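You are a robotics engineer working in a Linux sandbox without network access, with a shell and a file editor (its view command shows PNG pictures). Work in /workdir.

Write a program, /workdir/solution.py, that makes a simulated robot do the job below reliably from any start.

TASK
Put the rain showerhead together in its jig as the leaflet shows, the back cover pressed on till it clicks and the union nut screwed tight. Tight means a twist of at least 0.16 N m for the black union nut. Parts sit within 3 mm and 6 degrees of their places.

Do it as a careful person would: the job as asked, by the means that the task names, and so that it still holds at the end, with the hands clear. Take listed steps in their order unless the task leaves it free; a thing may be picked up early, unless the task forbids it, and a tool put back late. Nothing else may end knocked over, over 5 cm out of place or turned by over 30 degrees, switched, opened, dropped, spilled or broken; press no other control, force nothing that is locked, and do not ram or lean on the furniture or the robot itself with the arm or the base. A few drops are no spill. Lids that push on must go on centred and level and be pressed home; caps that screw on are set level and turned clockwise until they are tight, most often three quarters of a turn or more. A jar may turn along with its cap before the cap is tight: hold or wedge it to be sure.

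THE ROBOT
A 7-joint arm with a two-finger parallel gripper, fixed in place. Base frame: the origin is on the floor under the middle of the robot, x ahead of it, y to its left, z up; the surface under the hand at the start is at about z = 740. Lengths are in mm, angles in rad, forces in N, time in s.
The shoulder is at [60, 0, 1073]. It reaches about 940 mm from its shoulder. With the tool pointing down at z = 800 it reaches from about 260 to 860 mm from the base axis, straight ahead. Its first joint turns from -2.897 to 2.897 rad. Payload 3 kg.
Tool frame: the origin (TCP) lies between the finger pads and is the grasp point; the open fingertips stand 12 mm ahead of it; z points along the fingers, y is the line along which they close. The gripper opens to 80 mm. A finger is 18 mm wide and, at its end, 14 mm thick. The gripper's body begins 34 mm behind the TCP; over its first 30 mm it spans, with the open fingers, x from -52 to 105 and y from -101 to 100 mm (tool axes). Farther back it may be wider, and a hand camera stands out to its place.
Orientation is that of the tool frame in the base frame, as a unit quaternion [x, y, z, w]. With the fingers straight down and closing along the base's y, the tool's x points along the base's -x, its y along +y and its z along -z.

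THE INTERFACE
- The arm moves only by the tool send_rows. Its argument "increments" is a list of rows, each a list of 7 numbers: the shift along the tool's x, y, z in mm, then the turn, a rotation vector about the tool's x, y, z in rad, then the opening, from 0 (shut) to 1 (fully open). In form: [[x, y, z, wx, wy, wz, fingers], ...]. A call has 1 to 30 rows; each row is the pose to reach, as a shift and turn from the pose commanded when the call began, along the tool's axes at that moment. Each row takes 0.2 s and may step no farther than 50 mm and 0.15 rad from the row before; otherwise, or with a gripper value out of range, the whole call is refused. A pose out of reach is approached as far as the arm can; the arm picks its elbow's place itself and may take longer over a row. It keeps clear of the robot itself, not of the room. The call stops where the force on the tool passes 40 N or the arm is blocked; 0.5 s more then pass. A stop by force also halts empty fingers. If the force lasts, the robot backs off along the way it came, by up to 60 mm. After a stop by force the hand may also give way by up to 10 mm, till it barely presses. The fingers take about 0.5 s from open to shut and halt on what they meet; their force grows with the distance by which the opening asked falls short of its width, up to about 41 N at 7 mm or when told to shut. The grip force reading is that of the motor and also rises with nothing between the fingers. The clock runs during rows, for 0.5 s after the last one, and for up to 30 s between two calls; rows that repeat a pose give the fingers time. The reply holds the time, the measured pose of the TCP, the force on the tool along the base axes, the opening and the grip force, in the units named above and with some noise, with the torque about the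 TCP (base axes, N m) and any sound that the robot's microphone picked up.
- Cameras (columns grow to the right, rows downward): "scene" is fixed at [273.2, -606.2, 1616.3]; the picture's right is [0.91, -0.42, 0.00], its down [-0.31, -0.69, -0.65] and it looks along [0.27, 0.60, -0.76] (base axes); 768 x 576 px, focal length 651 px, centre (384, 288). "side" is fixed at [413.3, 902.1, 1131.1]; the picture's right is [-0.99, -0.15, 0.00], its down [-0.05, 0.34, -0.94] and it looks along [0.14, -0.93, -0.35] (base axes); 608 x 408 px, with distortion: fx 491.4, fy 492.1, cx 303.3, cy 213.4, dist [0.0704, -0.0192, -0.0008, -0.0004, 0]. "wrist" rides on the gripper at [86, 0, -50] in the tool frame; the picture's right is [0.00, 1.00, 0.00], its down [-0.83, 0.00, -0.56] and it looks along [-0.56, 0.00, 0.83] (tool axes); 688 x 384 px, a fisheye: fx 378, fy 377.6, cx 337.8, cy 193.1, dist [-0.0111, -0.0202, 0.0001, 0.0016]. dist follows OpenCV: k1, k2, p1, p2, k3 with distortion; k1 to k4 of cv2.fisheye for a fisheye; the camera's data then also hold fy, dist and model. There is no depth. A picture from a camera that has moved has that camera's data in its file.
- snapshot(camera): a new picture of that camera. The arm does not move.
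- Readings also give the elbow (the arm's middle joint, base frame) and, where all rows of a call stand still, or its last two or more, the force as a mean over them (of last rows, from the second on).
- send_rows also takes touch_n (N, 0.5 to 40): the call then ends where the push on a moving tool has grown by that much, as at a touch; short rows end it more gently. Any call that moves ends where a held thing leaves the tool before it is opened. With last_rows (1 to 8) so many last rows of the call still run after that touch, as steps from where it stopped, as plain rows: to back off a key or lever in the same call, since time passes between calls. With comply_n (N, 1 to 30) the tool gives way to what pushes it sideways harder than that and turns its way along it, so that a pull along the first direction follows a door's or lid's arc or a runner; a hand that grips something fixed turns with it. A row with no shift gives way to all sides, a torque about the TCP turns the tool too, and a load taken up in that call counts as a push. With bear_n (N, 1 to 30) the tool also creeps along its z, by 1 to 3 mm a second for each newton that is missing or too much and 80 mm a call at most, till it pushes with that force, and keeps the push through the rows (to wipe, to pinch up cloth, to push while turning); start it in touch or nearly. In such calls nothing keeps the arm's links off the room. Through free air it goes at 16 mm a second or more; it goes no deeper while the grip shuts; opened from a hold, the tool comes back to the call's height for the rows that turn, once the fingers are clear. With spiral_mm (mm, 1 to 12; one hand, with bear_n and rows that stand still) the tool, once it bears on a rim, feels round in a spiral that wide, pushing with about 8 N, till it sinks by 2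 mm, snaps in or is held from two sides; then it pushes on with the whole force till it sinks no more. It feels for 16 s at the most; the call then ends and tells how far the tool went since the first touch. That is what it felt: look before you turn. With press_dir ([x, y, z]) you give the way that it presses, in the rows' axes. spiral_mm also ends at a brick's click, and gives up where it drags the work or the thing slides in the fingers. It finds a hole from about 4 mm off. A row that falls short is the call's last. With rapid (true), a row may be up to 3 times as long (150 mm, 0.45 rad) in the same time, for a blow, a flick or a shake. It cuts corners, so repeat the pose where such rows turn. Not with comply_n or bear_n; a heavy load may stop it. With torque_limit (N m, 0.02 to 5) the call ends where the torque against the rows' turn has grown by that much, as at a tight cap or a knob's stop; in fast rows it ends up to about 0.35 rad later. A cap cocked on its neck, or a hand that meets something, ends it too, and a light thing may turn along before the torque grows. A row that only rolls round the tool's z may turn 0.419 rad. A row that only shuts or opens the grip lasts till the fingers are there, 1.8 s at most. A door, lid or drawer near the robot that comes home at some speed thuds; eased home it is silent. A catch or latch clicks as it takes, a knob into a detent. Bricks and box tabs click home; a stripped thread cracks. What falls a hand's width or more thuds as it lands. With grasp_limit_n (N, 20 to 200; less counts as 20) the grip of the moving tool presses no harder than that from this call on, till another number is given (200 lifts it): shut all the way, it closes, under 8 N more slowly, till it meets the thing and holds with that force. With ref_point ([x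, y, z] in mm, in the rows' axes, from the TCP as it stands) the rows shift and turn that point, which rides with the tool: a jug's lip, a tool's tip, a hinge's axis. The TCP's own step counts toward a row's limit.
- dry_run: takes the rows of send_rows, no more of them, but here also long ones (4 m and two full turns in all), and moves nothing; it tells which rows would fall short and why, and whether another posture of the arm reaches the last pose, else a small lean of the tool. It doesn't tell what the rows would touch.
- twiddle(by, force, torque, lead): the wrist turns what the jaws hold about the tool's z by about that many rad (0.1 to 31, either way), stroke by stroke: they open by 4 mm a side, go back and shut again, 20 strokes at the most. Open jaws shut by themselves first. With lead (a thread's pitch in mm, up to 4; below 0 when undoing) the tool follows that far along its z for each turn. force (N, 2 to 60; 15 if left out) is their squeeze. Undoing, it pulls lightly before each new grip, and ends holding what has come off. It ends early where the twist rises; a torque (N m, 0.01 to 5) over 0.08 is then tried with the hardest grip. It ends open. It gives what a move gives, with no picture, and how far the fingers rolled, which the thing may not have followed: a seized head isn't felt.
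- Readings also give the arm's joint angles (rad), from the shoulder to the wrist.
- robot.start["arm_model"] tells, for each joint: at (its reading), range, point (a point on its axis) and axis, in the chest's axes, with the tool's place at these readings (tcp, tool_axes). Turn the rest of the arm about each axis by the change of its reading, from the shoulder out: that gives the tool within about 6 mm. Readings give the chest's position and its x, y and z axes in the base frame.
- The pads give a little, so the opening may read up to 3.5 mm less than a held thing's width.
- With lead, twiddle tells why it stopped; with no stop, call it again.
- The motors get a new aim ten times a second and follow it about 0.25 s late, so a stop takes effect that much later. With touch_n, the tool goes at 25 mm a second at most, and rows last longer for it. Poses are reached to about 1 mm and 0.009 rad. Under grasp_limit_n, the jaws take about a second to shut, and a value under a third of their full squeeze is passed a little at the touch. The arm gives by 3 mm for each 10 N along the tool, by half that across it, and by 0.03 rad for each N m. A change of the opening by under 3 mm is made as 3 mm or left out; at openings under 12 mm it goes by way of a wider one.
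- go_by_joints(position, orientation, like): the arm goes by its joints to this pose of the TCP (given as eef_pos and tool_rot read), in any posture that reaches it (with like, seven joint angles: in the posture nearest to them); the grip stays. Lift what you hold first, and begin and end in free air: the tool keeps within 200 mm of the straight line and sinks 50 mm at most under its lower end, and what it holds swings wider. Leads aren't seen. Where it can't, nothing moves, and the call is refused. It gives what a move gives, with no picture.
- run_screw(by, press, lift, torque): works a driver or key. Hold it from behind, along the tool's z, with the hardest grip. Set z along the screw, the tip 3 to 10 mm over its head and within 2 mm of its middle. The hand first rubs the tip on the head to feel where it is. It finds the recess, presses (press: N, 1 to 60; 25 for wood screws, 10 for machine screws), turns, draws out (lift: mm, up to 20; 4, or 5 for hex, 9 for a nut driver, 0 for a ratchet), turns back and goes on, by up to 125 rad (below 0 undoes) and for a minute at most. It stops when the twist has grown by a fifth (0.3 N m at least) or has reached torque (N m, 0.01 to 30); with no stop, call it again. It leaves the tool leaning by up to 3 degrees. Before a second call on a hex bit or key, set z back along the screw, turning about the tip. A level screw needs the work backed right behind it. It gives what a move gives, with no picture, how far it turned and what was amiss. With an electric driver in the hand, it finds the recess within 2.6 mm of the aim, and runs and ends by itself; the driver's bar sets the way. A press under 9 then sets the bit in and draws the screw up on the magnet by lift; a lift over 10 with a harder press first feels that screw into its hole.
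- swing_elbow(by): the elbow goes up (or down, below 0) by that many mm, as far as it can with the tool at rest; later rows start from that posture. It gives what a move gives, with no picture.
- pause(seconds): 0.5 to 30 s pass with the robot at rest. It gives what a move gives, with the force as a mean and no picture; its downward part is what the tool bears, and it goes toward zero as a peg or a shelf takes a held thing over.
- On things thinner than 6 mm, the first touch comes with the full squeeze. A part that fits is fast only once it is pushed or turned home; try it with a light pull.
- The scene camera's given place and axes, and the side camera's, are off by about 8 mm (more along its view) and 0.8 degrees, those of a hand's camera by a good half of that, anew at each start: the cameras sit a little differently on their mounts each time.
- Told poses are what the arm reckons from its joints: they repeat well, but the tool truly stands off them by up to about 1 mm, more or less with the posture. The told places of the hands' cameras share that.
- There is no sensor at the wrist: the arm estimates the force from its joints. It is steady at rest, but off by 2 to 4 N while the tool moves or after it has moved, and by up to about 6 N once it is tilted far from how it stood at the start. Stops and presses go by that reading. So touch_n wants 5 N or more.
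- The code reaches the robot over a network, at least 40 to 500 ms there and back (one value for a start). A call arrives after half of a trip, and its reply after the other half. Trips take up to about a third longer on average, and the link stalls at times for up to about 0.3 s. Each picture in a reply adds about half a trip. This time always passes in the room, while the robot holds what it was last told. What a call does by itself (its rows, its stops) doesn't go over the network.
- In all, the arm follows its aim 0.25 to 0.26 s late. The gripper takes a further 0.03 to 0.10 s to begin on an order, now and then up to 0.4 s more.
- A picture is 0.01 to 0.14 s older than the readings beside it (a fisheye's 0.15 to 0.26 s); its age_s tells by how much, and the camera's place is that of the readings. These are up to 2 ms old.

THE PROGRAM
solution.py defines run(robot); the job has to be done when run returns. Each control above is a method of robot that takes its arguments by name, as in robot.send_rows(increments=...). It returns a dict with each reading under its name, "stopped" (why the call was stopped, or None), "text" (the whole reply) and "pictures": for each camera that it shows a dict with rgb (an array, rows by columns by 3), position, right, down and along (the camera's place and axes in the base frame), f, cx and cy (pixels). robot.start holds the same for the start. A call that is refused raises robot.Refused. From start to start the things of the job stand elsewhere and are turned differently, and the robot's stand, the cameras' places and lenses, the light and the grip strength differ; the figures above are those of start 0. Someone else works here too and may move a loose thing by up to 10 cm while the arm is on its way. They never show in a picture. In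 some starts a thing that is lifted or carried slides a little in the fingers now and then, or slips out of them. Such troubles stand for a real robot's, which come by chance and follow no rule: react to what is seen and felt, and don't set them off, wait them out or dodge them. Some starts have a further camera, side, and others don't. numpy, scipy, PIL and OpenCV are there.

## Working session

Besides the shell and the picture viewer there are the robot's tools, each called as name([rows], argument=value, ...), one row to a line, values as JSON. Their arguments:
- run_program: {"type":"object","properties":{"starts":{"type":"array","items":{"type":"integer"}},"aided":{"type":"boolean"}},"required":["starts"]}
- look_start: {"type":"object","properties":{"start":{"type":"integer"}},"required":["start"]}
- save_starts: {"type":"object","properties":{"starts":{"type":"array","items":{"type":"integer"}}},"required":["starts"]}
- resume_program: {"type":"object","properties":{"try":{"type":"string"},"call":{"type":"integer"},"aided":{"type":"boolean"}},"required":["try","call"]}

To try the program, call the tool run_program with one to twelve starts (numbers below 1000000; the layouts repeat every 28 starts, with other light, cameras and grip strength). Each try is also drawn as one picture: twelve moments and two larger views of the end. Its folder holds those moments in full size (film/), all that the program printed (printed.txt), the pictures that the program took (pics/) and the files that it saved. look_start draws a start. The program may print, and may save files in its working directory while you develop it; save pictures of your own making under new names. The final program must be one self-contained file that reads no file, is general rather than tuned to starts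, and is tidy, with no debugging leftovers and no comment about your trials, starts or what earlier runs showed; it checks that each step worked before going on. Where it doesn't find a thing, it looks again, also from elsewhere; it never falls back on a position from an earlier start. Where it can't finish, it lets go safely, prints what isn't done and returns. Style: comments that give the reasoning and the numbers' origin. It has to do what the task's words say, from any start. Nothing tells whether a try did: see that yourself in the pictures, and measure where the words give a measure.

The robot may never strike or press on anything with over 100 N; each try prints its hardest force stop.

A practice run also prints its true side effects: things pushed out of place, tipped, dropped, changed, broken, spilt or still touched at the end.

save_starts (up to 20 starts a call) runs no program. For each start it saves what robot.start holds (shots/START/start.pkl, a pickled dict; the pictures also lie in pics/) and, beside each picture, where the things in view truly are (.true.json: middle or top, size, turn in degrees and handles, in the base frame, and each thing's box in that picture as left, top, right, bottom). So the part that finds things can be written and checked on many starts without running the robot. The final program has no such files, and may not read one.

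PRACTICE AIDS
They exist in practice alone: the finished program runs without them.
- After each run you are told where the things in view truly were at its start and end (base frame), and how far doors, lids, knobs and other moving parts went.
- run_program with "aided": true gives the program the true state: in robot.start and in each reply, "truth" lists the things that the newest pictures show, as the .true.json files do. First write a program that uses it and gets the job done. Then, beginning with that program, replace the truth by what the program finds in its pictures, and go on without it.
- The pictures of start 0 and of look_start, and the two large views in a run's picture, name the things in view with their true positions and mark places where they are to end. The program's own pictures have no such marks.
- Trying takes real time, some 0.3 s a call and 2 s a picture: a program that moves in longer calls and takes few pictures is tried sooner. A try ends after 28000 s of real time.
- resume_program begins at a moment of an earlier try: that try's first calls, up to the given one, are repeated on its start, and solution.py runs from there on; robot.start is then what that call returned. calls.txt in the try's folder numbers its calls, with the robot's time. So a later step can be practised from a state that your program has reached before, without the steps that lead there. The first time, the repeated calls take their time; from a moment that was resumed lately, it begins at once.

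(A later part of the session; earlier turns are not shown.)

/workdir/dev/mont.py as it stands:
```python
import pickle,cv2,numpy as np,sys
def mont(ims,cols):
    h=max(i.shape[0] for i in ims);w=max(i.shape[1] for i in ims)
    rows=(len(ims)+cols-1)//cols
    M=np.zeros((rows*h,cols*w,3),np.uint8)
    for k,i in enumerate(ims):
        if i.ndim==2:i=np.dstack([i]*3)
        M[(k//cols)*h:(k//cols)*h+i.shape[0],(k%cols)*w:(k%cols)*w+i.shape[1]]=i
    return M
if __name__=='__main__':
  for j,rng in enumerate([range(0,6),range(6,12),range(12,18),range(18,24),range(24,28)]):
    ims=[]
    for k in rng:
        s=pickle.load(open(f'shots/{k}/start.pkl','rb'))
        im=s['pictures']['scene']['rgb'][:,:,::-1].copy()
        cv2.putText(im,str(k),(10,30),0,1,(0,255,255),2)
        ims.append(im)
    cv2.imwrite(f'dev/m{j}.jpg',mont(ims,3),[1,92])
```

```bash
cd /workdir/dev; cat src/g_job.py; cat wrap.py; cat lib.py; cat build.sh
```

```text
# ---------------------------------------------------------------- the job

@dataclass(eq=False)
class Part:
    name: str
    kind: Kind
    seat: tuple             # x, y, z and yaw of its place in the plate's frame
    aim: float              # it first meets something this far over where it is let go
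    where: np.ndarray = None
    seated: np.ndarray = None       # its measured pose in the plate's frame, once it is in


NECK_TOP = 64.5             # over the plate's foot, with the cover on
PITCH = 2.0                 # of the nut's thread


class Job:
    def __init__(self, robot):
        self.robot, self.arm = robot, Arm(robot)
        self.plate = self.leaflet = None
        self.held = self.grasp = None       # the part in the hand, and the tool's pose in its frame
        # The leaflet's order: grey, blue, blue, grey side by side, the spreader across them, the cover,
        # and then the small parts into and onto its neck.
        self.strips = [Part(f"{'grey' if kind is GREY else 'blue'} strip {n + 1}", kind, (0, y, 4, 0), 4)
                       for n, (kind, y) in enumerate(zip((GREY, BLUE, BLUE, GREY), POCKETS))]
        self.spreader = Part("spreader", SPREADER, (0, 0, 19, np.pi / 2), 10)
        self.cover = Part("back cover", COVER, (0, 0, 11.8, 0), 5)
        self.limiter = Part("flow limiter", LIMITER, (0, 0, 36, 0), 5)
        self.washer = Part("strainer washer", WASHER, (0, 0, 48, 0), 4)
        self.ball = Part("ball joint", BALL, (0, 0, 58, 0), 7)
        self.nut = Part("union nut", NUT, (0, 0, 61, 0), 16)
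        self.parts = [*self.strips, self.spreader, self.cover, self.limiter, self.washer, self.ball, self.nut]

    # ------------------------------------------------------------ what stands where

    def things(self, *without, jig=True):
        """(solids, pose) of all that is known to stand on the table."""
        found = [(p.kind.shape.solids, p.where if p.seated is None else self.plate @ p.seated)
                 for p in self.parts if p.where is not None and p is not self.held and p not in without]
        if self.leaflet is not None:
            found.append(([LEAFLET_STAND], self.leaflet))
        return found + [(JIG, self.plate)] * (jig and self.plate is not None)

    def seat(self, part):
        return self.plate @ upright(*part.seat)

    def travel(self, target):
        """Up, across and down, at the least height at which the hand and its load clear everything by 15 mm."""
        start, room = self.arm.tool, Room(self.things())
        points = np.vstack([BODY, finger_points(self.arm.opening)])
        if self.held:
            points = np.vstack([points, apply(inv(self.grasp), np.vstack(
                [*self.held.kind.shape.solids, self.held.kind.shape.points[::4]]))])
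        lowest = max(start[2, 3], target[2, 3])
        for z in np.arange(lowest, max(lowest, 1050) + 1, 8):
            over = raised(start, z - start[2, 3]), raised(target, z - target[2, 3])
            swept = (apply(p, points) for p in [over[0], *between(*over, 15)])
            if all(min(room.clearance(s), s[:, 2].min() - TABLE) > 15 for s in swept):
                break
        self.arm.move(*over, target)

    def look_from(self, tool):
        self.travel(tool)
        return self.arm.look()

    # ------------------------------------------------------------ finding things

    def jig_views(self):
        """Pictures in which to look for the jig: from the fixed cameras, then from the hand where it stands."""
        for camera in ("scene", "side"):
            if camera in self.robot.start["pictures"]:
                yield View(self.robot.snapshot(camera=camera)["pictures"][camera])
        here = self.arm.tool[:3, 3]
        for turn in (0, -60, 60):
            self.arm.move(hand((*here[:2], 1080), bearing(here) + rad(turn)))
            yield self.arm.look()

    def find_plate(self):
        """Finds the face plate, and from six sides how the wrist camera truly sits."""
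        self.arm.grip(80)
        for view in self.jig_views():
            for score, jig in jig_spots(view, (250, 0), 700)[:1]:
                if score > 0.3 and self.measure_plate(jig[:3, 3] + (0, 0, 14)):
                    return
        raise Setback("the jig was not found")

    def measure_plate(self, centre):
        views, sightings = [], []
        # Turns show the camera's offset from the tool's axis, leans its height.
        for turn, lean, distance in ((0, -25, 290), (-80, 0, 230), (0, 0, 230), (80, 0, 230), (165, 0, 230), (165, -30, 230)):
            self.arm.move(looking_at(centre, distance, bearing(centre) + rad(turn), rad(lean)))
            view = self.arm.look()
            sighting = plate_in(view, centre)
            if sighting is not None:
                views.append(view)
                sightings.append(sighting)
                centre = sightings[0][:3, 3]
        if len(views) < 4:
            return False
        mount, plate, miss = calibrate(views, sightings)
        if miss > 2.5:
            return False
        self.arm.mount, self.plate = mount, upright(*plate[:3, 3], yaw_of(plate))
        return True

    def survey(self, height=1070, shift=0):
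        """Six overlapping pictures of the table on both sides of the jig."""
        views = []
        self.arm.grip(80)
        for radius, turn, lean in ((640, 0, -5), (640, 32, -5), (420, 45, -15), (420, 0, -15), (420, -45, -15), (640, -32, -5)):
            b = bearing(self.plate[:2, 3]) + rad(turn + shift)
            views.append(self.look_from(hand((radius * np.cos(b), radius * np.sin(b), height), b, rad(lean))))
        return views

    def find_leaflet(self, views):
        behind = 1.3 * self.plate[:2, 3]
        found = [(score, view, where) for view in views for score, where in leaflet_spots(view, behind, bearing(behind))[:1]]
        found.sort(key=lambda f: -f[0])
        fits = [fit(view, LEAFLET, where, (4, 20, 1, 0, 0.5, 1.5), *[v for v in views if v is not view])
                for score, view, where in found[:3] if score > 0.5]
        if fits:
            self.leaflet = max(fits, key=lambda f: f[1])[0]

    def find(self, part, views, centre=None, reach=400):
        """Looks for a part on the table, where nothing else is known to stand; says whether it is there."""
        kind, found = part.kind, []
        for view in views:
            view = view.past(self.things(part))
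            ahead = apply(view.told, (0, 0, view.eye[2] - TABLE))
            found += [(score, view, where) for score, where in
                      part_spots(view, kind, ahead if centre is None else centre, reach)[:4]]
        found.sort(key=lambda f: -f[0])
        fits = [(score, *fit(view, kind.shape, where, (3, 3, 0.5, 0, 0, 2 * (kind.ways <= 4))))
                for score, view, where in found[:10] if score > 0.4]
        if fits:
            score, where, support = max(fits, key=lambda f: f[0] * f[2])
            if score * support > 0.4:
                part.where = upright(*where[:2, 3], TABLE, yaw_of(where))
                return True
        return False

    def find_all(self):
        """Surveys until every loose part is found. The plainest go first, and are then not taken for others."""
        order = (COVER, BLUE, GREY, SPREADER, NUT, LIMITER, WASHER, BALL)
        for height, shift in ((1070, 0), (1000, 14), (1000, -14)):
            missing = sorted((p for p in self.parts if p.where is None), key=lambda p: order.index(p.kind))
            if missing:
                views = self.survey(height, shift)
                if self.leaflet is None:
                    self.find_leaflet(views)
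                for part in missing:
                    self.find(part, views)

    def follow_up(self, part, view):
        """Measures a loose part anew in a close picture, also if it has been moved; says whether it is there."""
        kind = part.kind
        view = view.past(self.things(part))
        where, support = fit(view, kind.shape, part.where, (3, 3, 0.4, 0, 0, 2 * (kind.ways <= 4)))
        if support < 0.6:
            return self.find(part, [view], part.where[:2, 3], 140)
        part.where = where
        return True

    def measure_head(self, view):
        """The plate lies loose in its jig, so it is measured anew by whatever shows on it."""
        if self.cover.seated is not None:
            shape, offset, others = COVER.shape, self.cover.seated, []
        else:
            marks = [m for s in self.strips for m in (
                pocket_dots(s.seat[1]) if s.seated is None else [moved(s.seated, m) for m in s.kind.shape.marks])]
            shape, offset, others = Shape(marks=marks), np.eye(4), self.things(*self.strips, jig=False)
        if self.held:
            others = others + [(self.held.kind.shape.solids, view.tool @ inv(self.grasp))]
        where, support = fit(view.past(others), shape, self.plate @ offset, (0.8, 0.8, 0.6, 0.2, 0.2, 0.4))
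        if support > 0.5:
            plate = where @ inv(offset)
            self.plate = upright(*plate[:3, 3], yaw_of(plate))
        return support > 0.5

    # ------------------------------------------------------------ taking a part

    def plan(self, part):
        """The cheapest grip that suits both where the part lies and where it goes.

        Returns the part's pose, turned as the grip needs it, and the tool's pose in that frame."""
        kind = part.kind
        # The inner strips pass the centre post, so they are held beside their middle.
        alongs = {GREY: (0, -22, 22, -44, 44), BLUE: (-22, 22, -44, 44), SPREADER: (0, -42, 42)}.get(kind, (0,))
        everything, others = Room(self.things()), Room(self.things(part))
        fingers = finger_points(self.opening_for(part))
        best = np.inf, None, None
        for cost, grasp in grips(kind, alongs):
            if cost >= best[0]:
                break
            cost += self.best_goal(part, grasp)[0]
            for where in alike(kind, part.where):
                tool = where @ grasp
                if cost + strain(tool) < best[0]:
                    body = apply(tool, BODY)
                    room = min(everything.clearance(body), body[:, 2].min() - TABLE, others.clearance(apply(tool, fingers)))
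                    best = min(best, (cost + strain(tool) + crowding(room), where, grasp), key=lambda b: b[0])
        if best[1] is None:
            raise Setback(f"the {part.name} is out of reach")
        return best[1:]

    def best_goal(self, part, grasp):
        """Of the turns in which the part may sit, the one that suits the arm with this grip: (cost, turn)."""
        room, seat = Room(self.things(part)), self.let_go_at(part)
        options = sorted(((strain(goal @ grasp), goal) for goal in alike(part.kind, seat)), key=lambda o: o[0])[:4]
        cost, goal = min(((cost + crowding(room.clearance(apply(goal @ grasp, BODY))), goal) for cost, goal in options),
                         key=lambda o: o[0])
        return cost, inv(seat) @ goal

    def let_go_at(self, part):
        """The limiter and the washer are let go in the neck's mouth, since the fingers do not fit into it."""
        if part in (self.limiter, self.washer):
            return self.plate @ upright(0, 0, NECK_TOP + 0.7 - part.kind.tips)
        return self.seat(part)

    @staticmethod
    def opening_for(part):
        return part.kind.width + 13

    def take(self, part):
        arm, kind = self.arm, part.kind
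        for _ in range(6):
            if part.where is None:
                self.find_all()
            if part.where is None:
                raise Setback(f"the {part.name} was not found")
            part.where, grasp = self.plan(part)
            arm.opening = self.opening_for(part)
            # One look from well above and one from close by; if it has been moved, the grip is planned anew.
            for height in (95, 35):
                before = part.where
                tool = raised(part.where @ grasp, height)
                if not self.follow_up(part, self.look_from(tool)):
                    wide = looking_at(before[:3, 3], 330, bearing(before[:2, 3]))
                    if not self.find(part, [self.look_from(wide)], before[:2, 3], 200):
                        part.where = None
                    break
                part.where = min(alike(kind, part.where), key=lambda w: np.abs(six(inv(before) @ w)[3:]).max())
                if np.linalg.norm(part.where[:2, 3] - before[:2, 3]) > 8 or abs(yaw_of(inv(before) @ part.where)) > rad(8):
                    break
            else:
                break
        else:
            raise Setback(f"the {part.name} does not stay in place")
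        tool = part.where @ grasp
        arm.settle(raised(tool, 14), 0.6)
        if arm.lower(arm.tool[2, 3] - tool[2, 3]):
            if arm.tool[2, 3] > tool[2, 3] + 2.5:
                arm.move(raised(tool, 35))
                raise Setback(f"the hand met something on the way down to the {part.name}")
            arm.move(raised(arm.tool, 0.8))
        # The rubber washer would squash under a full grip, so it is pinched by 3 mm only.
        arm.grip(kind.width - 3 if kind is WASHER else 0)
        grasp = inv(part.where) @ arm.tool
        # The fingers have centred the part between them and turned it square to them.
        self.held, self.grasp = part, squared(grasp, kind)
        self.check_grip(arm.look())

    def check_grip(self, view):
        """Measures how the part sits in the hand."""
        part = self.held
        kind = part.kind
        if abs(self.arm.width - kind.width) > 4.5:
            raise Setback(f"the {part.name} is not in the hand")
        spread = (0.5, 0.3, 0.4, 0.3, 0.7, 0) if kind.ways > 4 else (1.5, 1.5 if kind is COVER else 0.5, 1, 1, 1, 1)
        where, support = fit(view, kind.shape, view.tool @ inv(self.grasp), spread)
        if support < 0.45:
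            raise Setback(f"the {part.name} does not show where it should in the hand")
        self.grasp = inv(where) @ view.tool

    # ------------------------------------------------------------ putting it in

    def put(self, part):
        arm, kind = self.arm, part.kind
        turn = self.best_goal(part, self.grasp)[1]
        hover = 54 if part is self.nut else 28
        arm.heard = ""
        for attempt, offset in enumerate(((0, 0), (0, 0), (0.9, 0), (-0.9, 0), (0, 0.8), (0, -0.8), (1.8, 0), (-1.8, 0))):
            tool = raised(self.let_go_at(part) @ turn @ self.grasp, hover)
            if attempt:
                arm.move(raised(arm.tool, tool[2, 3] - arm.tool[2, 3]))
            else:
                self.travel(tool)
            view = arm.look()
            self.check_grip(view)
            if part is not self.cover:
                self.measure_head(view)
            tool = self.let_go_at(part) @ turn @ pose((*offset, 0)) @ self.grasp
            arm.settle(raised(tool, part.aim + 2.5))
            arm.lower(part.aim + 2.5 + (0 if part in (self.limiter, self.washer) else 3))
            if arm.tool[2, 3] - tool[2, 3] < 1.6:
                break
        else:
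            raise Setback(f"the {part.name} does not go in")
        # Beside the outer pockets the plate's rim leaves the fingers 2 mm each.
        arm.grip(kind.width + (3.5 if part in self.strips else 8))
        part.where, self.held = arm.tool @ inv(self.grasp), None
        arm.move(raised(arm.tool, 60))

    def inspect(self, part):
        """Looks whether the part sits in its place."""
        seat = min(alike(part.kind, self.seat(part)), key=lambda w: np.abs(six(inv(part.where) @ w)[3:]).max())
        yaw = swing_and_twist(self.arm.tool)[1] + bearing(seat[:2, 3])
        inside = part in (self.limiter, self.washer)
        view = self.look_from(looking_at(apply(self.plate, (0, 0, part.seat[2] + 10)), 150 if inside else 190, yaw, rad(-30) * inside))
        self.measure_head(view.past([(part.kind.shape.solids, seat)]))
        seat = min(alike(part.kind, self.seat(part)), key=lambda w: np.abs(six(inv(part.where) @ w)[3:]).max())
        where, support = fit(view, part.kind.shape, seat, (1, 1, 1, 1, 1, part.kind.ways <= 4))
        part.seated = inv(self.plate) @ where

    def press_cover(self):
        """Presses beside the neck with both fingertips, 4 N more at a time, until the cover clicks."""
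        arm = self.arm
        top = self.plate @ self.cover.seated @ pose((0, 0, 24))
        tool = hand(top[:3, 3] + (0, 0, 12), bearing(top[:2, 3]))
        arm.opening = 44
        self.travel(raised(tool, 35))
        arm.settle(raised(tool, 5), 0.8)
        arm.lower(9)
        pushed = 0
        while "snap" not in arm.heard and pushed < 24:
            pushed += 2
            if not arm.send([(0, 0, 1, 0, 0, 0), (0, 0, 2, 0, 0, 0), (0, 0, 2, 0, 0, 0)]):
                break
        arm.send([(0, 0, -pushed - 10, 0, 0, 0)] * 2)
        if "snap" not in arm.heard:
            raise Setback("the back cover did not click")

    def tighten_nut(self):
        arm = self.arm
        foot, turned = self.nut.seat[2], 0.0
        for _ in range(9):
            axis = apply(self.plate, (0, 0, foot - PITCH * turned / (2 * np.pi) + 21))
            tool = hand(axis, bearing(axis) + TWIST[1])
            arm.opening = 54
            if turned:
                arm.move(tool)
            else:
                self.travel(raised(tool, 35))
            arm.settle(tool)
            arm.grip(0)
            step = 0.2 if turned < 2 * np.pi * 3 else 0.08
            angles = np.arange(1, int((TWIST[1] - TWIST[0]) / step) + 1) * step
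            before = swing_and_twist(arm.tool)[1]
            whole = arm.follow([tool @ pose((0, 0, PITCH * a / (2 * np.pi)), (0, 0, a)) for a in angles], torque_limit=0.35)
            turned += before - swing_and_twist(arm.tool)[1]
            arm.grip(54)
            if not whole and turned > 2 * np.pi * 3.5:
                break
        arm.move(raised(arm.tool, 70))

    def run(self):
        self.find_plate()
        self.find_all()
        self.strips.sort(key=lambda s: -np.hypot(*s.where[:2, 3]))
        for part in [*self.strips, *self.parts[4:]]:
            self.take(part)
            self.put(part)
            self.inspect(part)
            if part is self.cover:
                self.press_cover()
                self.inspect(part)
        self.tighten_nut()
        self.inspect(self.nut)


def squared(grasp, kind):
    """The grip once the fingers have centred the part between them and turned it square to their pads."""
    across = grasp[:3, 1] * (1, 1, 0) if kind.ways > 2 else np.array([0, np.sign(grasp[1, 1]), 0])
    across = across / np.linalg.norm(across)
    tips = apply(grasp, (0, 0, 9))
    grasp = pose(tips, np.cross(grasp[:3, 1], across)) @ pose(-tips) @ grasp
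    return pose(-across * (grasp[:3, 3] @ across)) @ grasp


def run(robot):
    Job(robot).run()


# ======== development only: records every call so that a try can be replayed offline
import pickle as _pk, time as _t, traceback as _tb, sys as _sys
_DEV = None
def _note(*a):
    print(*a, file=_DEV, flush=True)
def _d6(t):
    s = six(t); return '[' + ' '.join(f'{v:.1f}' for v in np.r_[s[:3], np.degrees(s[3:])]) + ']'
class _Log:
    def __init__(s, robot):
        s.r = robot; s.start = robot.start; s.Refused = robot.Refused; s.n = 0; s.truth = []
        s.f = None if getattr(robot, 'replay', False) else open('log.pkl', 'wb')
        s.put('start', {}, robot.start)
    def put(s, name, kw, r):
        if r.get('truth') and name != 'send_rows': s.truth = r['truth']
        if s.f is None: return
        r2 = dict(r)
        if r.get('pictures'):
            r2['pictures'] = {c: {k: v for k, v in p.items() if k != 'rgb'} for c, p in r['pictures'].items()}
        _pk.dump((name, kw, r2), s.f); s.f.flush()
    def __getattr__(s, name):
        def call(**kw):
            r = getattr(s.r, name)(**kw); s.n += 1; s.put(name, kw, r)
            if name == 'send_rows':
                f = _sys._getframe(2); who = []
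                while f and len(who) < 4:
                    if f.f_code.co_name not in ('follow', 'w', '<listcomp>'): who.append(f.f_code.co_name)
                    f = f.f_back
                opt = {k: v for k, v in kw.items() if k != 'increments'}
                _note(f"   {s.n} t={r['time']:.0f} {'<'.join(who[:3])} n={len(kw['increments'])} {opt or ''} p={r['eef_pos']} F={r['ft_force']} Mz={r['moment'][2]} w={r['grip_width']}/{r['grip_force']}",
                      r.get('heard', ''), ('STOP ' + r['stopped'][:90]) if r['stopped'] else '', 'OUT OF REACH' * ('out of reach' in r['text']))
            return r
        return call
_fit = fit
_FITS = []
def fit(view, shape, guess, spread, *more):
    w, s = _fit(view, shape, guess, spread, *more)
    who = _sys._getframe(1).f_code.co_name
    _FITS.append((LOG.n, who, view, shape, guess, w, s))
    if not getattr(LOG.r, 'replay', False): del _FITS[:]
    if who not in ('<genexpr>', '<listcomp>', 'find', 'plate_in'):
        t = ''
        if LOG.truth and who != 'measure_head':
            c = apply(w, (0, 0, max(q[:, 2].max() for q in shape.solids) / 2)) if shape.solids else w[:3, 3]
            b = min(LOG.truth, key=lambda u: np.linalg.norm(u['centre'] - c))
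            t = f"est {c.round(1).tolist()} true {b['name'].split()[0]} {b['centre']} {b['yaw']} {b['tilt']} {b['foot_top_z']}"
        _note(f'  {LOG.n} FIT {who} s={s:.2f} d={_d6(inv(guess) @ w)} {t}')
    return w, s
def _wrap(name):
    f = getattr(Job, name)
    def w(self, *a, **k):
        _note(f'{LOG.n} {name}', *[p.name for p in a if isinstance(p, Part)])
        try: r = f(self, *a, **k)
        except Setback as e:
            _note(f'{LOG.n} SETBACK in {name}: {e}'); raise
        if name == 'plan': _note('   plan: part', _d6(r[0]), 'grasp', _d6(r[1] @ DOWNWARD), 'twist %.2f reach %.0f' % (swing_and_twist(r[0] @ r[1])[1], spare_reach(r[0] @ r[1])))
        if name == 'find': _note('   ->', r, a[0].where is not None and _d6(a[0].where))
        if name == 'inspect' and a[0].seated is not None: _note('   seated', _d6(a[0].seated))
        if name == 'find_plate': _note('   mount', _d6(self.arm.mount), 'plate', _d6(self.plate))
        return r
    setattr(Job, name, w)
for _n in ('find_plate', 'find_all', 'find', 'plan', 'take', 'put', 'inspect', 'press_cover', 'tighten_nut', 'recover', 'put_back', 'stand_up'):
    if hasattr(Job, _n): _wrap(_n)
_run = run
def run(robot):
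    global LOG, _DEV
    _DEV = open('dev.txt', 'w')
    LOG = _Log(robot)
    try: _run(LOG)
    except Exception:
        _note(_tb.format_exc()); print(_tb.format_exc().splitlines()[-1])
import sys,pickle,json,glob,os
for f in sorted(glob.glob('/workdir/dev/src/*.py')): exec(compile(open(f).read(),f,'exec'))
sys.path.insert(0,'/workdir/dev')
from mont import mont
np.set_printoptions(precision=2,suppress=True,linewidth=170)
def load(run, n): return pickle.load(open(f'/workdir/runs/{run}/{n}.pkl', 'rb'))
def vw(run,n,mount=np.eye(4)):
    d=load(run,n); v=View(d['pic'],mount,d['last']['grip_width']); v.truth=d['reply'].get('truth',[]); v.name=n; return v
def overlay(v,items,zoom=3,crop=True,gamma=.7,pad=15,size=None):
    im=(255*(v.rgb[:,:,::-1]/255.)**gamma).astype('uint8')
    E=[Edges(v,s,w) for s,w in items]
    uv=np.vstack([e.uv for e in E]) if E else np.zeros((0,2))
    x0=y0=0
    if crop and len(uv):
        x0,y0=np.maximum(uv.min(0)-pad,0).astype(int); x1,y1=(uv.max(0)+pad).astype(int); im=im[y0:y1,x0:x1]
    if size: zoom=min(size[0]/im.shape[1],size[1]/im.shape[0])
    im=cv2.resize(im,None,fx=zoom,fy=zoom,interpolation=cv2.INTER_CUBIC)
    for e in E:
        if len(e.uv)==0: continue
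        m,s=e.offsets(1)
        for p,ok in zip(e.uv,(abs(m)<1.2)&(s>CLEAR_EDGE/3)):
            cv2.circle(im,tuple((((p-(x0,y0)+.5)*zoom-.5)*16).astype(int).tolist()),16,(0,255,255) if ok else (255,0,255),-1,cv2.LINE_AA,4)
    cv2.putText(im,getattr(v,'name',''),(3,12),0,.45,(255,255,0),1)
    return im
def deg6(t):
    s=six(t); return np.r_[s[:3],np.degrees(s[3:])]
def readlog(run):
    L=[];f=open(f'/workdir/runs/{run}/log.pkl','rb')
    try:
        while 1: L.append(pickle.load(f))
    except EOFError: pass
    files={c:sorted(glob.glob(f'/workdir/runs/{run}/pics/*_{c}.png'),key=lambda p:int(os.path.basename(p).split('_')[0])) for c in('scene','side','wrist')}
    for i,(name,kw,r) in enumerate(L):
        for c,p in (r.get('pictures') or {}).items(): p['file']=files[c].pop(0) if files[c] else None
    return L
def pic(p):
    q=dict(p); q['rgb']=cv2.imread(p['file'])[:,:,::-1].copy(); return q
def views(run,mount=np.eye(4),L=None):
    out=[];L=L or readlog(run)
    for i,(name,kw,r) in enumerate(L):
        if 'grip_width' in r: w=r['grip_width']
        if name=='snapshot' and 'wrist' in r['pictures']:
            v=View(pic(r['pictures']['wrist']),mount,w); v.truth=r.get('truth',[]); v.name=f'{run} {i}'; v.call=i; out.append(v)
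    return out
#!/bin/bash
# build.sh [extra files]: dev build with call log;  build.sh final: plain build
cd /workdir
if [ "$1" = final ]; then cat dev/src/*.py > solution.py; else cat dev/src/*.py "$@" dev/wrap.py > solution.py; fi
python -m pyflakes solution.py 2>/dev/null; python -c "import ast;ast.parse(open('solution.py').read())"; wc -l solution.py
```

```bash
cd /workdir; dev/build.sh; ls runs | tail -5
```

```text
1143 solution.py
012_start21
012_start23
012_start25
012_start26
012_start6
```

run_program(starts=[0], aided=true)

```text
start 0: the program did not end by itself; ended at 408 s after 228 calls; force stops 0; side effects: none; picture: runs/013_start0/film.png
truly, at the start (base frame, mm): grey nozzle strip middle [481.0, 259.0, 747.0], turned 135.0 degrees; blue nozzle strip middle [610.0, 227.0, 747.0], turned -98.0 degrees; blue nozzle strip middle [485.0, 82.0, 747.0], turned -116.0 degrees; grey nozzle strip middle [711.0, 229.0, 747.0], turned 105.0 degrees; white water spreader middle [499.0, 400.0, 745.0], turned 99.0 degrees; green flow limiter middle [417.0, -190.0, 746.0], turned 107.0 degrees; red strainer washer middle [698.0, -163.0, 745.0], turned 150.0 degrees; chrome ball joint middle [472.0, -70.0, 762.0], turned -150.0 degrees; shower back cover middle [624.0, -354.0, 766.0], turned -97.0 degrees; black union nut middle [637.0, -145.0, 754.0], turned 134.0 degrees
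truly, at the end (base frame, mm): grey nozzle strip middle [706.0, 5.0, 761.0], turned 90.0 degrees; blue nozzle strip middle [668.0, 5.0, 761.0], turned -90.0 degrees; blue nozzle strip middle [620.0, 5.0, 761.0], turned -90.0 degrees; grey nozzle strip middle [581.0, 5.0, 761.0], turned 90.0 degrees; white water spreader middle [644.0, 6.0, 774.0], turned 90.0 degrees; green flow limiter middle [644.0, 6.0, 793.0], turned 139.0 degrees; red strainer washer middle [644.0, 6.0, 804.0], turned -125.0 degrees; chrome ball joint middle [644.0, 6.0, 831.0], turned -135.0 degrees; shower back cover middle [644.0, 6.0, 789.0], turned -90.0 degrees; black union nut middle [637.0, -145.0, 754.0], turned 134.0 degrees; shower face plate middle [643.0, 6.0, 764.0], turned -90.0 degrees; showerhead leaflet middle [945.0, 130.0, 873.0], turned -89.0 degrees
```

```bash
cd /workdir; cat runs/013_start0/printed.txt | tail; grep -v "^   [0-9]* t=" runs/013_start0/dev.txt | cut -c1-200; tail -5 runs/013_start0/dev.txt
```

```text
0 find_plate
   mount [1.8 0.6 -9.3 -0.3 -0.3 -0.3] plate [642.6 5.7 750.3 0.0 0.0 90.2]
14 find_all
  28 FIT find_leaflet s=0.99 d=[-5.0 1.1 1.7 -0.0 -0.4 -0.6] est [846.4, 129.3, 873.2] true grey [711.0, 229.0, 747.0] 105.0 0 [740.0, 755.0]
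  28 FIT find_leaflet s=0.99 d=[-4.9 5.1 1.7 -0.0 -0.4 -0.6] est [846.4, 129.3, 873.2] true grey [711.0, 229.0, 747.0] 105.0 0 [740.0, 755.0]
  28 FIT find_leaflet s=0.70 d=[-4.1 0.5 0.8 0.0 0.2 -0.4] est [848.7, 120.8, 872.3] true grey [711.0, 229.0, 747.0] 105.0 0 [740.0, 755.0]
28 find back cover
   -> True [622.8 -354.6 740.0 0.0 0.0 83.6]
28 find blue strip 2
   -> True [610.0 227.1 740.0 0.0 0.0 82.6]
28 find blue strip 3
   -> True [484.1 81.6 740.0 0.0 0.0 64.2]
28 find grey strip 1
   -> True [481.2 259.7 740.0 0.0 0.0 135.5]
28 find grey strip 4
   -> True [711.2 229.4 740.0 0.0 0.0 105.6]
28 find spreader
   -> True [497.5 401.6 740.0 0.0 0.0 9.5]
28 find union nut
   -> True [637.7 -145.4 740.0 0.0 0.0 -0.0]
28 find flow limiter
   -> True [417.8 -190.7 740.0 0.0 0.0 0.0]
28 find strainer washer
   -> True [698.2 -160.9 740.0 0.0 0.0 0.0]
28 find ball joint
   -> True [468.5 -70.8 740.0 0.0 0.0 -0.0]
28 take grey strip 4
28 plan grey strip 4
   plan: part [711.2 229.4 740.0 0.0 0.0 105.6] grasp [0.0 0.0 19.3 0.0 0.0 0.0] twist 1.53 reach 107
  31 FIT follow_up s=0.98 d=[-0.0 1.1 0.3 -0.0 -0.0 -0.1] est [710.2, 229.1, 747.8] true grey [711.0, 229.0, 747.0] 105.0 0 [740.0, 755.0]
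  33 FIT follow_up s=0.92 d=[-0.0 0.1 0.0 -0.0 0.0 0.0] est [710.1, 229.1, 747.9] true grey [711.0, 229.0, 747.0] 105.0 0 [740.0, 755.0]
  38 FIT check_grip s=0.86 d=[1.6 -0.1 -1.2 -0.4 -1.7 0.1] est [710.3, 230.3, 747.3] true grey [711.0, 229.0, 748.0] 105.0 0 [740.0, 755.0]
38 put grey strip 4
  40 FIT check_grip s=0.87 d=[-0.0 -0.1 -0.0 0.4 0.2 -0.0] est [578.6, 5.7, 789.7] true grey [579.0, 4.0, 790.0] 90.0 2 [780.0, 800.0]
  40 FIT measure_head s=0.97 d=[0.8 0.0 -0.2 -0.0 -0.1 0.0] 
44 inspect grey strip 4
  46 FIT measure_head s=1.00 d=[-0.8 0.3 -0.0 -0.0 -0.0 -0.0] 
  46 FIT inspect s=0.94 d=[-1.0 -0.6 1.2 -0.2 0.3 0.2] est [579.9, 4.6, 762.8] true grey [580.0, 5.0, 761.0] 90.0 0 [754.0, 769.0]
   seated [-1.0 62.4 5.2 -0.2 0.3 0.2]
46 take blue strip 2
46 plan blue strip 2
   plan: part [610.0 227.1 740.0 0.0 0.0 82.6] grasp [-22.0 0.0 19.3 0.0 0.0 0.0] twist 1.11 reach 211
  48 FIT follow_up s=0.95 d=[-0.1 0.9 0.4 -0.0 0.0 0.0] est [609.2, 227.2, 747.9] true blue [610.0, 227.0, 747.0] -98.0 0 [740.0, 755.0]
  50 FIT follow_up s=0.14 d=[2.1 -8.5 0.1 0.0 -0.0 0.0] est [617.9, 228.2, 748.0] true blue [654.0, 292.0, 747.0] -97.0 0 [740.0, 755.0]
50 find blue strip 2
   -> False [609.2 227.2 740.4 -0.0 -0.0 82.6]
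52 find blue strip 2
   -> True [654.2 292.8 740.0 0.0 0.0 83.2]
52 plan blue strip 2
   plan: part [654.2 292.8 740.0 0.0 0.0 83.2] grasp [-22.0 0.0 19.3 0.0 0.0 0.0] twist 1.06 reach 146
  54 FIT follow_up s=0.92 d=[-0.9 0.5 0.5 -0.0 -0.0 -0.0] est [653.5, 292.0, 748.0] true blue [654.0, 292.0, 747.0] -97.0 0 [740.0, 755.0]
  56 FIT follow_up s=0.94 d=[-0.1 0.1 -0.0 -0.0 0.0 0.0] est [653.4, 291.9, 748.0] true blue [654.0, 292.0, 747.0] -97.0 0 [740.0, 755.0]
  64 FIT check_grip s=0.94 d=[1.4 0.0 -0.9 0.2 -1.5 0.3] est [654.1, 293.2, 747.3] true blue [655.0, 292.0, 748.0] -97.0 0 [740.0, 755.0]
64 put blue strip 2
  66 FIT check_grip s=0.89 d=[-0.2 -0.1 0.4 -0.0 -0.1 -0.0] est [666.2, 5.2, 790.0] true blue [667.0, 4.0, 790.0] -90.0 1 [781.0, 799.0]
  66 FIT measure_head s=0.88 d=[-0.1 0.3 -0.0 -0.1 -0.1 -0.0] 
74 inspect blue strip 2
  76 FIT measure_head s=1.00 d=[-0.3 -0.0 0.1 -0.0 0.0 0.0] 
  76 FIT inspect s=0.90 d=[-0.5 -0.1 0.8 -0.6 0.2 -0.0] est [666.1, 5.0, 762.5] true blue [667.0, 5.0, 761.0] -90.0 0 [754.0, 769.0]
   seated [-0.5 -24.1 4.8 -0.6 0.2 -0.0]
76 take grey strip 1
76 plan grey strip 1
   plan: part [481.2 259.7 740.0 0.0 0.0 135.5] grasp [0.0 0.0 19.3 0.0 0.0 0.0] twist 1.87 reach 191
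  78 FIT follow_up s=0.98 d=[0.3 0.5 0.2 -0.0 0.0 -0.0] est [480.7, 259.5, 747.7] true grey [481.0, 259.0, 747.0] 135.0 0 [740.0, 755.0]
  80 FIT follow_up s=0.90 d=[0.1 0.1 0.2 -0.0 0.0 -0.0] est [480.6, 259.5, 747.9] true grey [481.0, 259.0, 747.0] 135.0 0 [740.0, 755.0]
  85 FIT check_grip s=0.85 d=[1.5 -0.1 -1.1 0.2 -1.6 0.3] est [480.1, 260.9, 747.0] true grey [482.0, 260.0, 748.0] 135.0 0 [740.0, 755.0]
85 put grey strip 1
  87 FIT check_grip s=0.83 d=[0.0 -0.1 -0.0 -0.1 0.1 -0.0] est [705.3, 5.7, 789.3] true grey [706.0, 4.0, 790.0] 90.0 1 [781.0, 799.0]
  87 FIT measure_head s=0.77 d=[-0.2 -0.1 -0.2 0.0 -0.1 -0.0] 
93 inspect grey strip 1
  95 FIT measure_head s=1.00 d=[0.3 -1.0 0.1 0.1 0.1 -0.0] 
  95 FIT inspect s=0.92 d=[-0.1 0.2 0.0 -0.7 -0.1 -0.0] est [705.8, 5.6, 761.6] true grey [706.0, 5.0, 761.0] 90.0 0 [754.0, 769.0]
   seated [-0.1 -62.8 4.0 -0.7 -0.1 -0.0]
95 take blue strip 3
95 plan blue strip 3
   plan: part [484.1 81.6 740.0 0.0 0.0 64.2] grasp [-22.0 0.0 19.3 0.0 0.0 0.0] twist 0.99 reach 118
  97 FIT follow_up s=0.95 d=[0.3 -0.3 0.3 -0.0 0.0 -0.0] est [484.4, 81.7, 747.8] true blue [485.0, 82.0, 747.0] -116.0 0 [740.0, 755.0]
  99 FIT follow_up s=0.97 d=[-0.3 -0.1 0.2 -0.0 0.0 -0.0] est [484.4, 81.4, 748.0] true blue [485.0, 82.0, 747.0] -116.0 0 [740.0, 755.0]
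  104 FIT check_grip s=0.92 d=[1.6 0.0 -0.8 -0.0 -1.6 0.3] est [485.1, 82.7, 747.3] true blue [485.0, 82.0, 748.0] -116.0 0 [740.0, 755.0]
104 put blue strip 3
  106 FIT check_grip s=0.93 d=[-0.3 -0.2 0.4 0.2 -0.1 -0.1] est [619.7, 5.0, 789.5] true blue [620.0, 4.0, 789.0] -90.0 2 [779.0, 799.0]
  106 FIT measure_head s=0.76 d=[-0.0 -0.1 0.3 -0.1 0.1 -0.0] 
114 inspect blue strip 3
  116 FIT measure_head s=1.00 d=[-0.1 -0.0 -0.2 0.1 0.1 0.0] 
  116 FIT inspect s=0.85 d=[-0.4 -0.2 0.3 -0.4 -0.1 0.1] est [619.4, 4.8, 762.0] true blue [620.0, 5.0, 761.0] -90.0 0 [754.0, 769.0]
   seated [-0.4 23.8 4.3 -0.4 -0.1 0.1]
116 take spreader
116 plan spreader
   plan: part [497.5 401.6 740.0 0.0 0.0 9.5] grasp [0.0 0.0 14.5 0.0 0.0 0.0] twist -0.51 reach 201
  118 FIT follow_up s=0.96 d=[1.5 -1.9 -0.3 -0.0 0.0 -0.2] est [499.3, 399.9, 744.8] true white [499.0, 400.0, 745.0] 99.0 0 [740.0, 750.0]
  120 FIT follow_up s=0.99 d=[-0.6 0.4 0.5 0.0 -0.0 -0.0] est [498.6, 400.2, 745.3] true white [499.0, 400.0, 745.0] 99.0 0 [740.0, 750.0]
  124 FIT check_grip s=0.99 d=[0.3 -0.1 0.1 0.0 -0.3 -0.1] est [498.8, 400.0, 745.1] true white [499.0, 400.0, 745.0] 99.0 0 [740.0, 750.0]
124 put spreader
  126 FIT check_grip s=0.94 d=[-0.1 0.0 0.1 -0.1 0.2 0.1] est [642.0, 5.4, 802.3] true white [642.0, 6.0, 802.0] 90.0 0 [797.0, 807.0]
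  126 FIT measure_head s=0.81 d=[0.5 0.3 -0.4 -0.4 0.0 -0.3] 
132 inspect spreader
  134 FIT measure_head s=0.76 d=[-0.1 0.3 0.3 -0.4 0.3 -0.1] 
  134 FIT inspect s=0.97 d=[0.0 -0.1 0.6 -0.1 -0.4 0.3] est [642.7, 5.7, 774.8] true white [643.0, 6.0, 774.0] 90.0 0 [769.0, 779.0]
   seated [-0.1 -0.0 19.6 -0.4 -0.2 -89.7]
134 take back cover
134 plan back cover
   plan: part [622.8 -354.6 740.0 0.0 0.0 -6.4] grasp [0.0 0.0 42.0 0.0 0.0 0.0] twist 0.41 reach 136
  136 FIT follow_up s=0.94 d=[0.2 -0.1 0.4 0.0 -0.0 -0.0] est [623.0, -354.7, 766.4] true shower [624.0, -354.0, 766.0] -97.0 0 [740.0, 793.0]
  138 FIT follow_up s=0.95 d=[0.1 0.1 -0.2 0.0 0.0 0.0] est [623.1, -354.6, 766.2] true shower [624.0, -354.0, 766.0] -97.0 0 [740.0, 793.0]
  145 FIT check_grip s=0.69 d=[0.1 -0.2 0.1 0.1 -0.0 -0.1] est [623.3, -354.5, 766.3] true shower [624.0, -354.0, 767.0] -97.0 0 [740.0, 793.0]
145 put back cover
  147 FIT check_grip s=0.63 d=[-0.0 0.1 -0.0 -0.0 0.0 0.0] est [642.2, 5.8, 816.3] true shower [643.0, 6.0, 816.0] -90.0 0 [790.0, 843.0]
155 inspect back cover
  157 FIT measure_head s=0.00 d=[0.0 -0.0 0.0 0.0 0.0 0.0] 
  157 FIT inspect s=0.90 d=[-0.3 -0.5 0.7 0.0 0.1 0.1] est [642.5, 5.3, 788.5] true shower [643.0, 5.0, 789.0] -90.0 0 [762.0, 815.0]
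   seated [-0.5 0.3 12.5 0.1 0.0 -89.9]
157 press_cover
167 inspect back cover
  169 FIT measure_head s=0.96 d=[0.3 0.1 0.2 -0.0 -0.0 0.2] 
  169 FIT inspect s=0.93 d=[0.3 -0.5 0.5 -0.1 0.1 0.1] est [643.3, 5.4, 788.5] true shower [644.0, 5.0, 789.0] -90.0 0 [762.0, 815.0]
   seated [-0.5 -0.3 12.3 0.0 0.1 -89.9]
169 take flow limiter
169 plan flow limiter
   plan: part [417.8 -190.7 740.0 0.0 0.0 0.0] grasp [0.0 0.0 17.0 0.0 0.0 0.0] twist 0.43 reach 106
  171 FIT follow_up s=0.98 d=[-0.7 -0.2 -0.2 -0.0 -0.0 -0.0] est [417.1, -190.9, 745.8] true green [417.0, -190.0, 746.0] 107.0 0 [740.0, 752.0]
  173 FIT follow_up s=0.96 d=[0.5 0.2 -0.1 0.0 -0.0 -0.0] est [417.6, -190.8, 745.7] true green [417.0, -190.0, 746.0] 107.0 0 [740.0, 752.0]
  178 FIT check_grip s=1.00 d=[-0.0 -0.2 0.2 0.0 -0.3 -0.0] est [417.4, -190.9, 745.7] true green [417.0, -191.0, 746.0] 107.0 0 [740.0, 752.0]
178 put flow limiter
  180 FIT check_grip s=1.00 d=[-0.3 0.0 0.1 -0.0 -0.4 -0.0] est [642.8, 5.7, 844.1] true green [643.0, 6.0, 844.0] 137.0 0 [838.0, 850.0]
  180 FIT measure_head s=0.88 d=[-0.1 -0.3 -0.0 -0.0 0.0 0.1] 
184 inspect flow limiter
  186 FIT measure_head s=0.64 d=[0.1 0.2 0.0 0.1 -0.0 -0.1] 
  186 FIT inspect s=0.64 d=[-1.1 -0.4 0.0 0.0 -0.3 -0.0] est [642.4, 4.8, 792.2] true green [643.0, 5.0, 793.0] 139.0 0 [787.0, 799.0]
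   seated [-0.9 0.7 36.0 -0.1 -0.3 -60.0]
186 take strainer washer
186 plan strainer washer
   plan: part [698.2 -160.9 740.0 0.0 0.0 -60.0] grasp [0.0 0.0 16.0 0.0 0.0 0.0] twist -0.82 reach 138
  188 FIT follow_up s=0.95 d=[1.3 -2.1 -0.2 -0.0 -0.0 -0.0] est [697.0, -163.1, 744.9] true red [698.0, -163.0, 745.0] 150.0 0 [740.0, 750.0]
  190 FIT follow_up s=1.00 d=[0.3 -0.1 -0.0 -0.0 0.0 0.0] est [697.0, -163.5, 744.8] true red [698.0, -163.0, 745.0] 150.0 0 [740.0, 750.0]
  195 FIT check_grip s=0.57 d=[0.1 0.2 -0.2 -0.0 0.4 -0.0] est [697.0, -164.1, 744.3] true red [697.0, -163.0, 745.0] 148.0 0 [740.0, 750.0]
195 put strainer washer
  198 FIT check_grip s=0.70 d=[-0.0 0.1 -0.1 -0.0 0.2 -0.0] est [642.8, 5.3, 844.2] true red [643.0, 5.0, 845.0] -122.0 0 [839.0, 850.0]
  198 FIT measure_head s=0.80 d=[-0.5 -0.3 0.0 -0.0 -0.1 0.1] 
206 inspect strainer washer
  208 FIT measure_head s=0.74 d=[0.4 0.1 -0.1 0.1 -0.1 -0.0] 
  208 FIT inspect s=0.69 d=[0.1 -0.2 -1.2 0.0 0.1 0.0] est [643.2, 5.5, 802.0] true red [644.0, 6.0, 804.0] -125.0 0 [799.0, 809.0]
   seated [-0.1 -0.1 46.8 0.1 0.1 -60.0]
208 take ball joint
208 plan ball joint
   plan: part [468.5 -70.8 740.0 0.0 0.0 15.0] grasp [0.0 0.0 40.0 0.0 0.0 0.0] twist 0.41 reach 108
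  210 FIT follow_up s=0.69 d=[0.9 -0.8 0.0 -0.0 0.0 -0.0] est [469.6, -71.4, 761.9] true chrome [472.0, -70.0, 762.0] -150.0 0 [740.0, 784.0]
  212 FIT follow_up s=0.80 d=[0.9 0.3 0.3 0.0 0.0 -0.0] est [470.4, -70.9, 762.2] true chrome [472.0, -70.0, 762.0] -150.0 0 [740.0, 784.0]
  216 FIT check_grip s=0.64 d=[-0.0 -0.0 -0.3 0.0 0.7 0.0] est [470.9, -70.7, 761.9] true chrome [472.0, -70.0, 762.0] -150.0 0 [740.0, 784.0]
216 put ball joint
  218 FIT check_grip s=0.67 d=[-0.0 -0.0 -0.3 0.0 0.5 0.0] est [643.7, 5.6, 858.3] true chrome [644.0, 6.0, 858.0] -136.0 1 [836.0, 881.0]
  218 FIT measure_head s=0.67 d=[-0.3 -0.1 0.2 -0.0 -0.1 0.1] 
226 inspect ball joint
   224 t=403 lower<put<run n=7 {'touch_n': 7.0} p=[642.6, 5.5, 849.3] F=[0.7, -0.3, 1.0] Mz=0.13 w=18.6/40.9  STOP stopped in row 7: the force on the tool changed by as much as was asked; the commanded pos 
   225 t=404 grip<put<run n=2  p=[642.6, 5.5, 849.3] F=[0.7, -0.3, 1.0] Mz=0.14 w=27.6/0.0   
   226 t=406 move<put<run n=3  p=[642.1, 5.8, 909.3] F=[-0.5, 0.3, -0.3] Mz=0.06 w=27.6/0.0   
226 inspect ball joint
   227 t=408 move<travel<look_from n=6  p=[625.8, -4.4, 925.2] F=[1.0, 0.5, -0.4] Mz=0.18 w=27.6/0.1   
```

View /workdir/runs/013_start0/film.png

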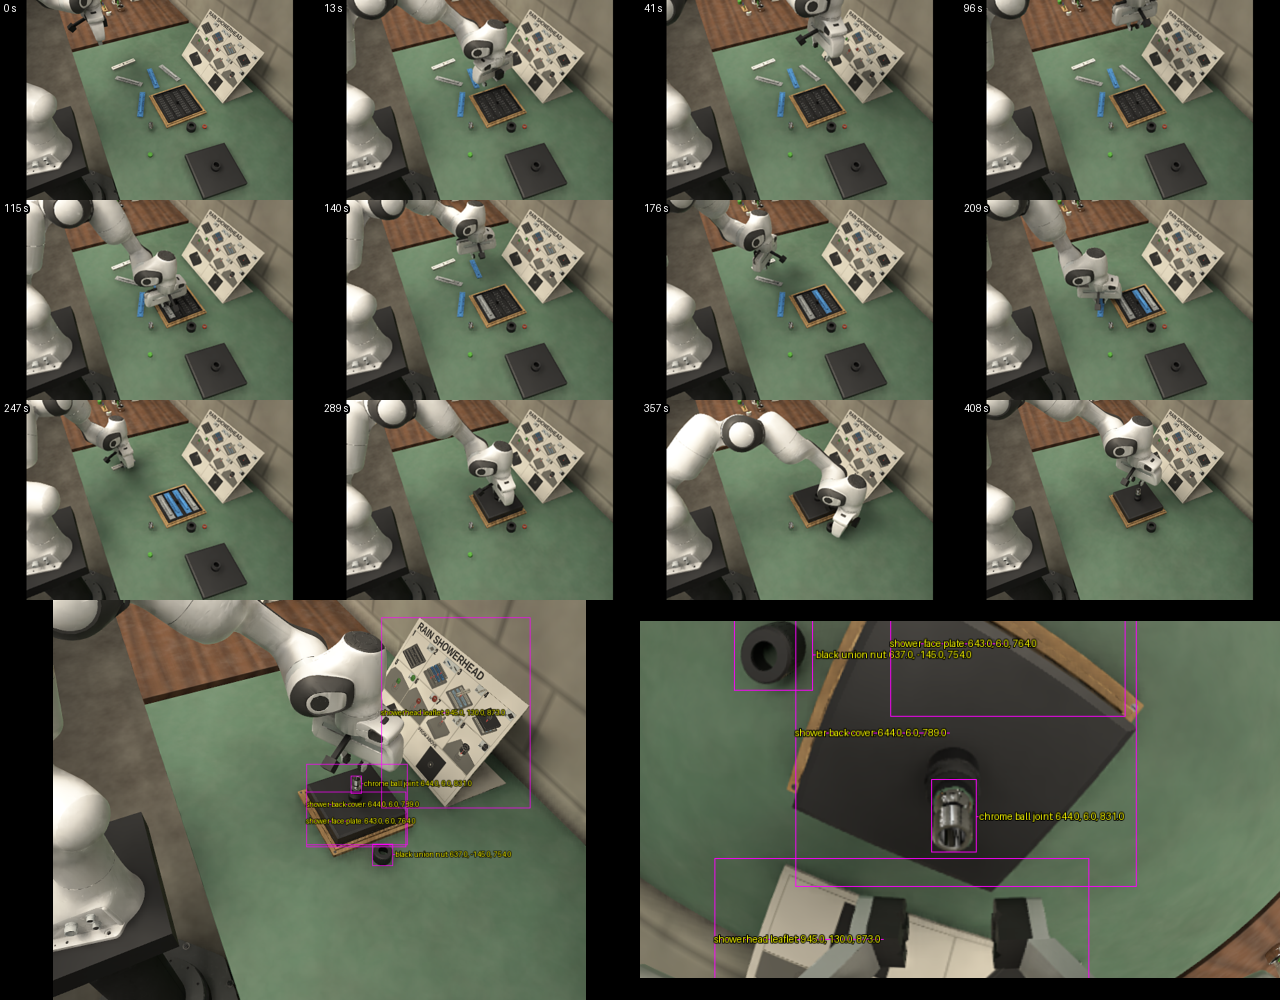

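```bash
cd /workdir/runs/013_start0; ls -la --time-style=full-iso . ; tail -4 calls.txt; ls -la --time-style=full-iso pics | sed -n '1,8p;$p'; ls pics | wc -l; du -sh pics log.pkl; free -m; df -h /workdir | tail -1
```

```text
total 1412
drwxr-xr-x  4 agent agent    4096 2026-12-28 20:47:12.525174723 +0000 .
drwxr-xr-x 20 agent agent    4096 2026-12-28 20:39:13.409154514 +0000 ..
-rw-r--r--  1 agent agent    4811 1970-01-01 00:00:00.000000000 +0000 calls.txt
-rw-r--r--  1 agent agent   28783 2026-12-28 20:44:57.874610379 +0000 dev.txt
drwxr-xr-x  2 agent agent    4096 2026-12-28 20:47:12.489174721 +0000 film
-rw-r--r--  1 agent agent 1325842 1970-01-01 00:00:00.000000000 +0000 film.png
drwxr-xr-x  2 agent agent    4096 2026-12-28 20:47:01.193174245 +0000 pics
-rw-r--r--  1 agent agent       0 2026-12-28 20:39:13.721154528 +0000 printed.txt
-rw-r--r--  1 agent agent   55083 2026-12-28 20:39:13.413422531 +0000 solution.py
225 404.4 s send_rows
226 405.7 s send_rows
227 407.7 s send_rows
228 408.0 s snapshot
total 25608
drwxr-xr-x 2 agent agent   4096 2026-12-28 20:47:01.193174245 +0000 .
drwxr-xr-x 4 agent agent   4096 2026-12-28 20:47:12.525174723 +0000 ..
-rw-r--r-- 1 agent agent    197 1970-01-01 00:00:00.000000000 +0000 000_scene.json
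-rw-r--r-- 1 agent agent 598068 1970-01-01 00:00:00.000000000 +0000 000_scene.png
-rw-r--r-- 1 agent agent    277 1970-01-01 00:00:00.000000000 +0000 000_side.json
-rw-r--r-- 1 agent agent 374362 1970-01-01 00:00:00.000000000 +0000 000_side.png
-rw-r--r-- 1 agent agent    269 1970-01-01 00:00:00.000000000 +0000 000_wrist.json
-rw-r--r-- 1 agent agent 386478 1970-01-01 00:00:00.000000000 +0000 262_wrist.png
130
26M	pics
               total        used        free      shared  buff/cache   available
Mem:            3984         270        3796          13          81        3713
Swap:              0           0           0
/dev/vda        252G  1.9G   80G   3% /du: cannot access 'log.pkl': No such file or directory
```

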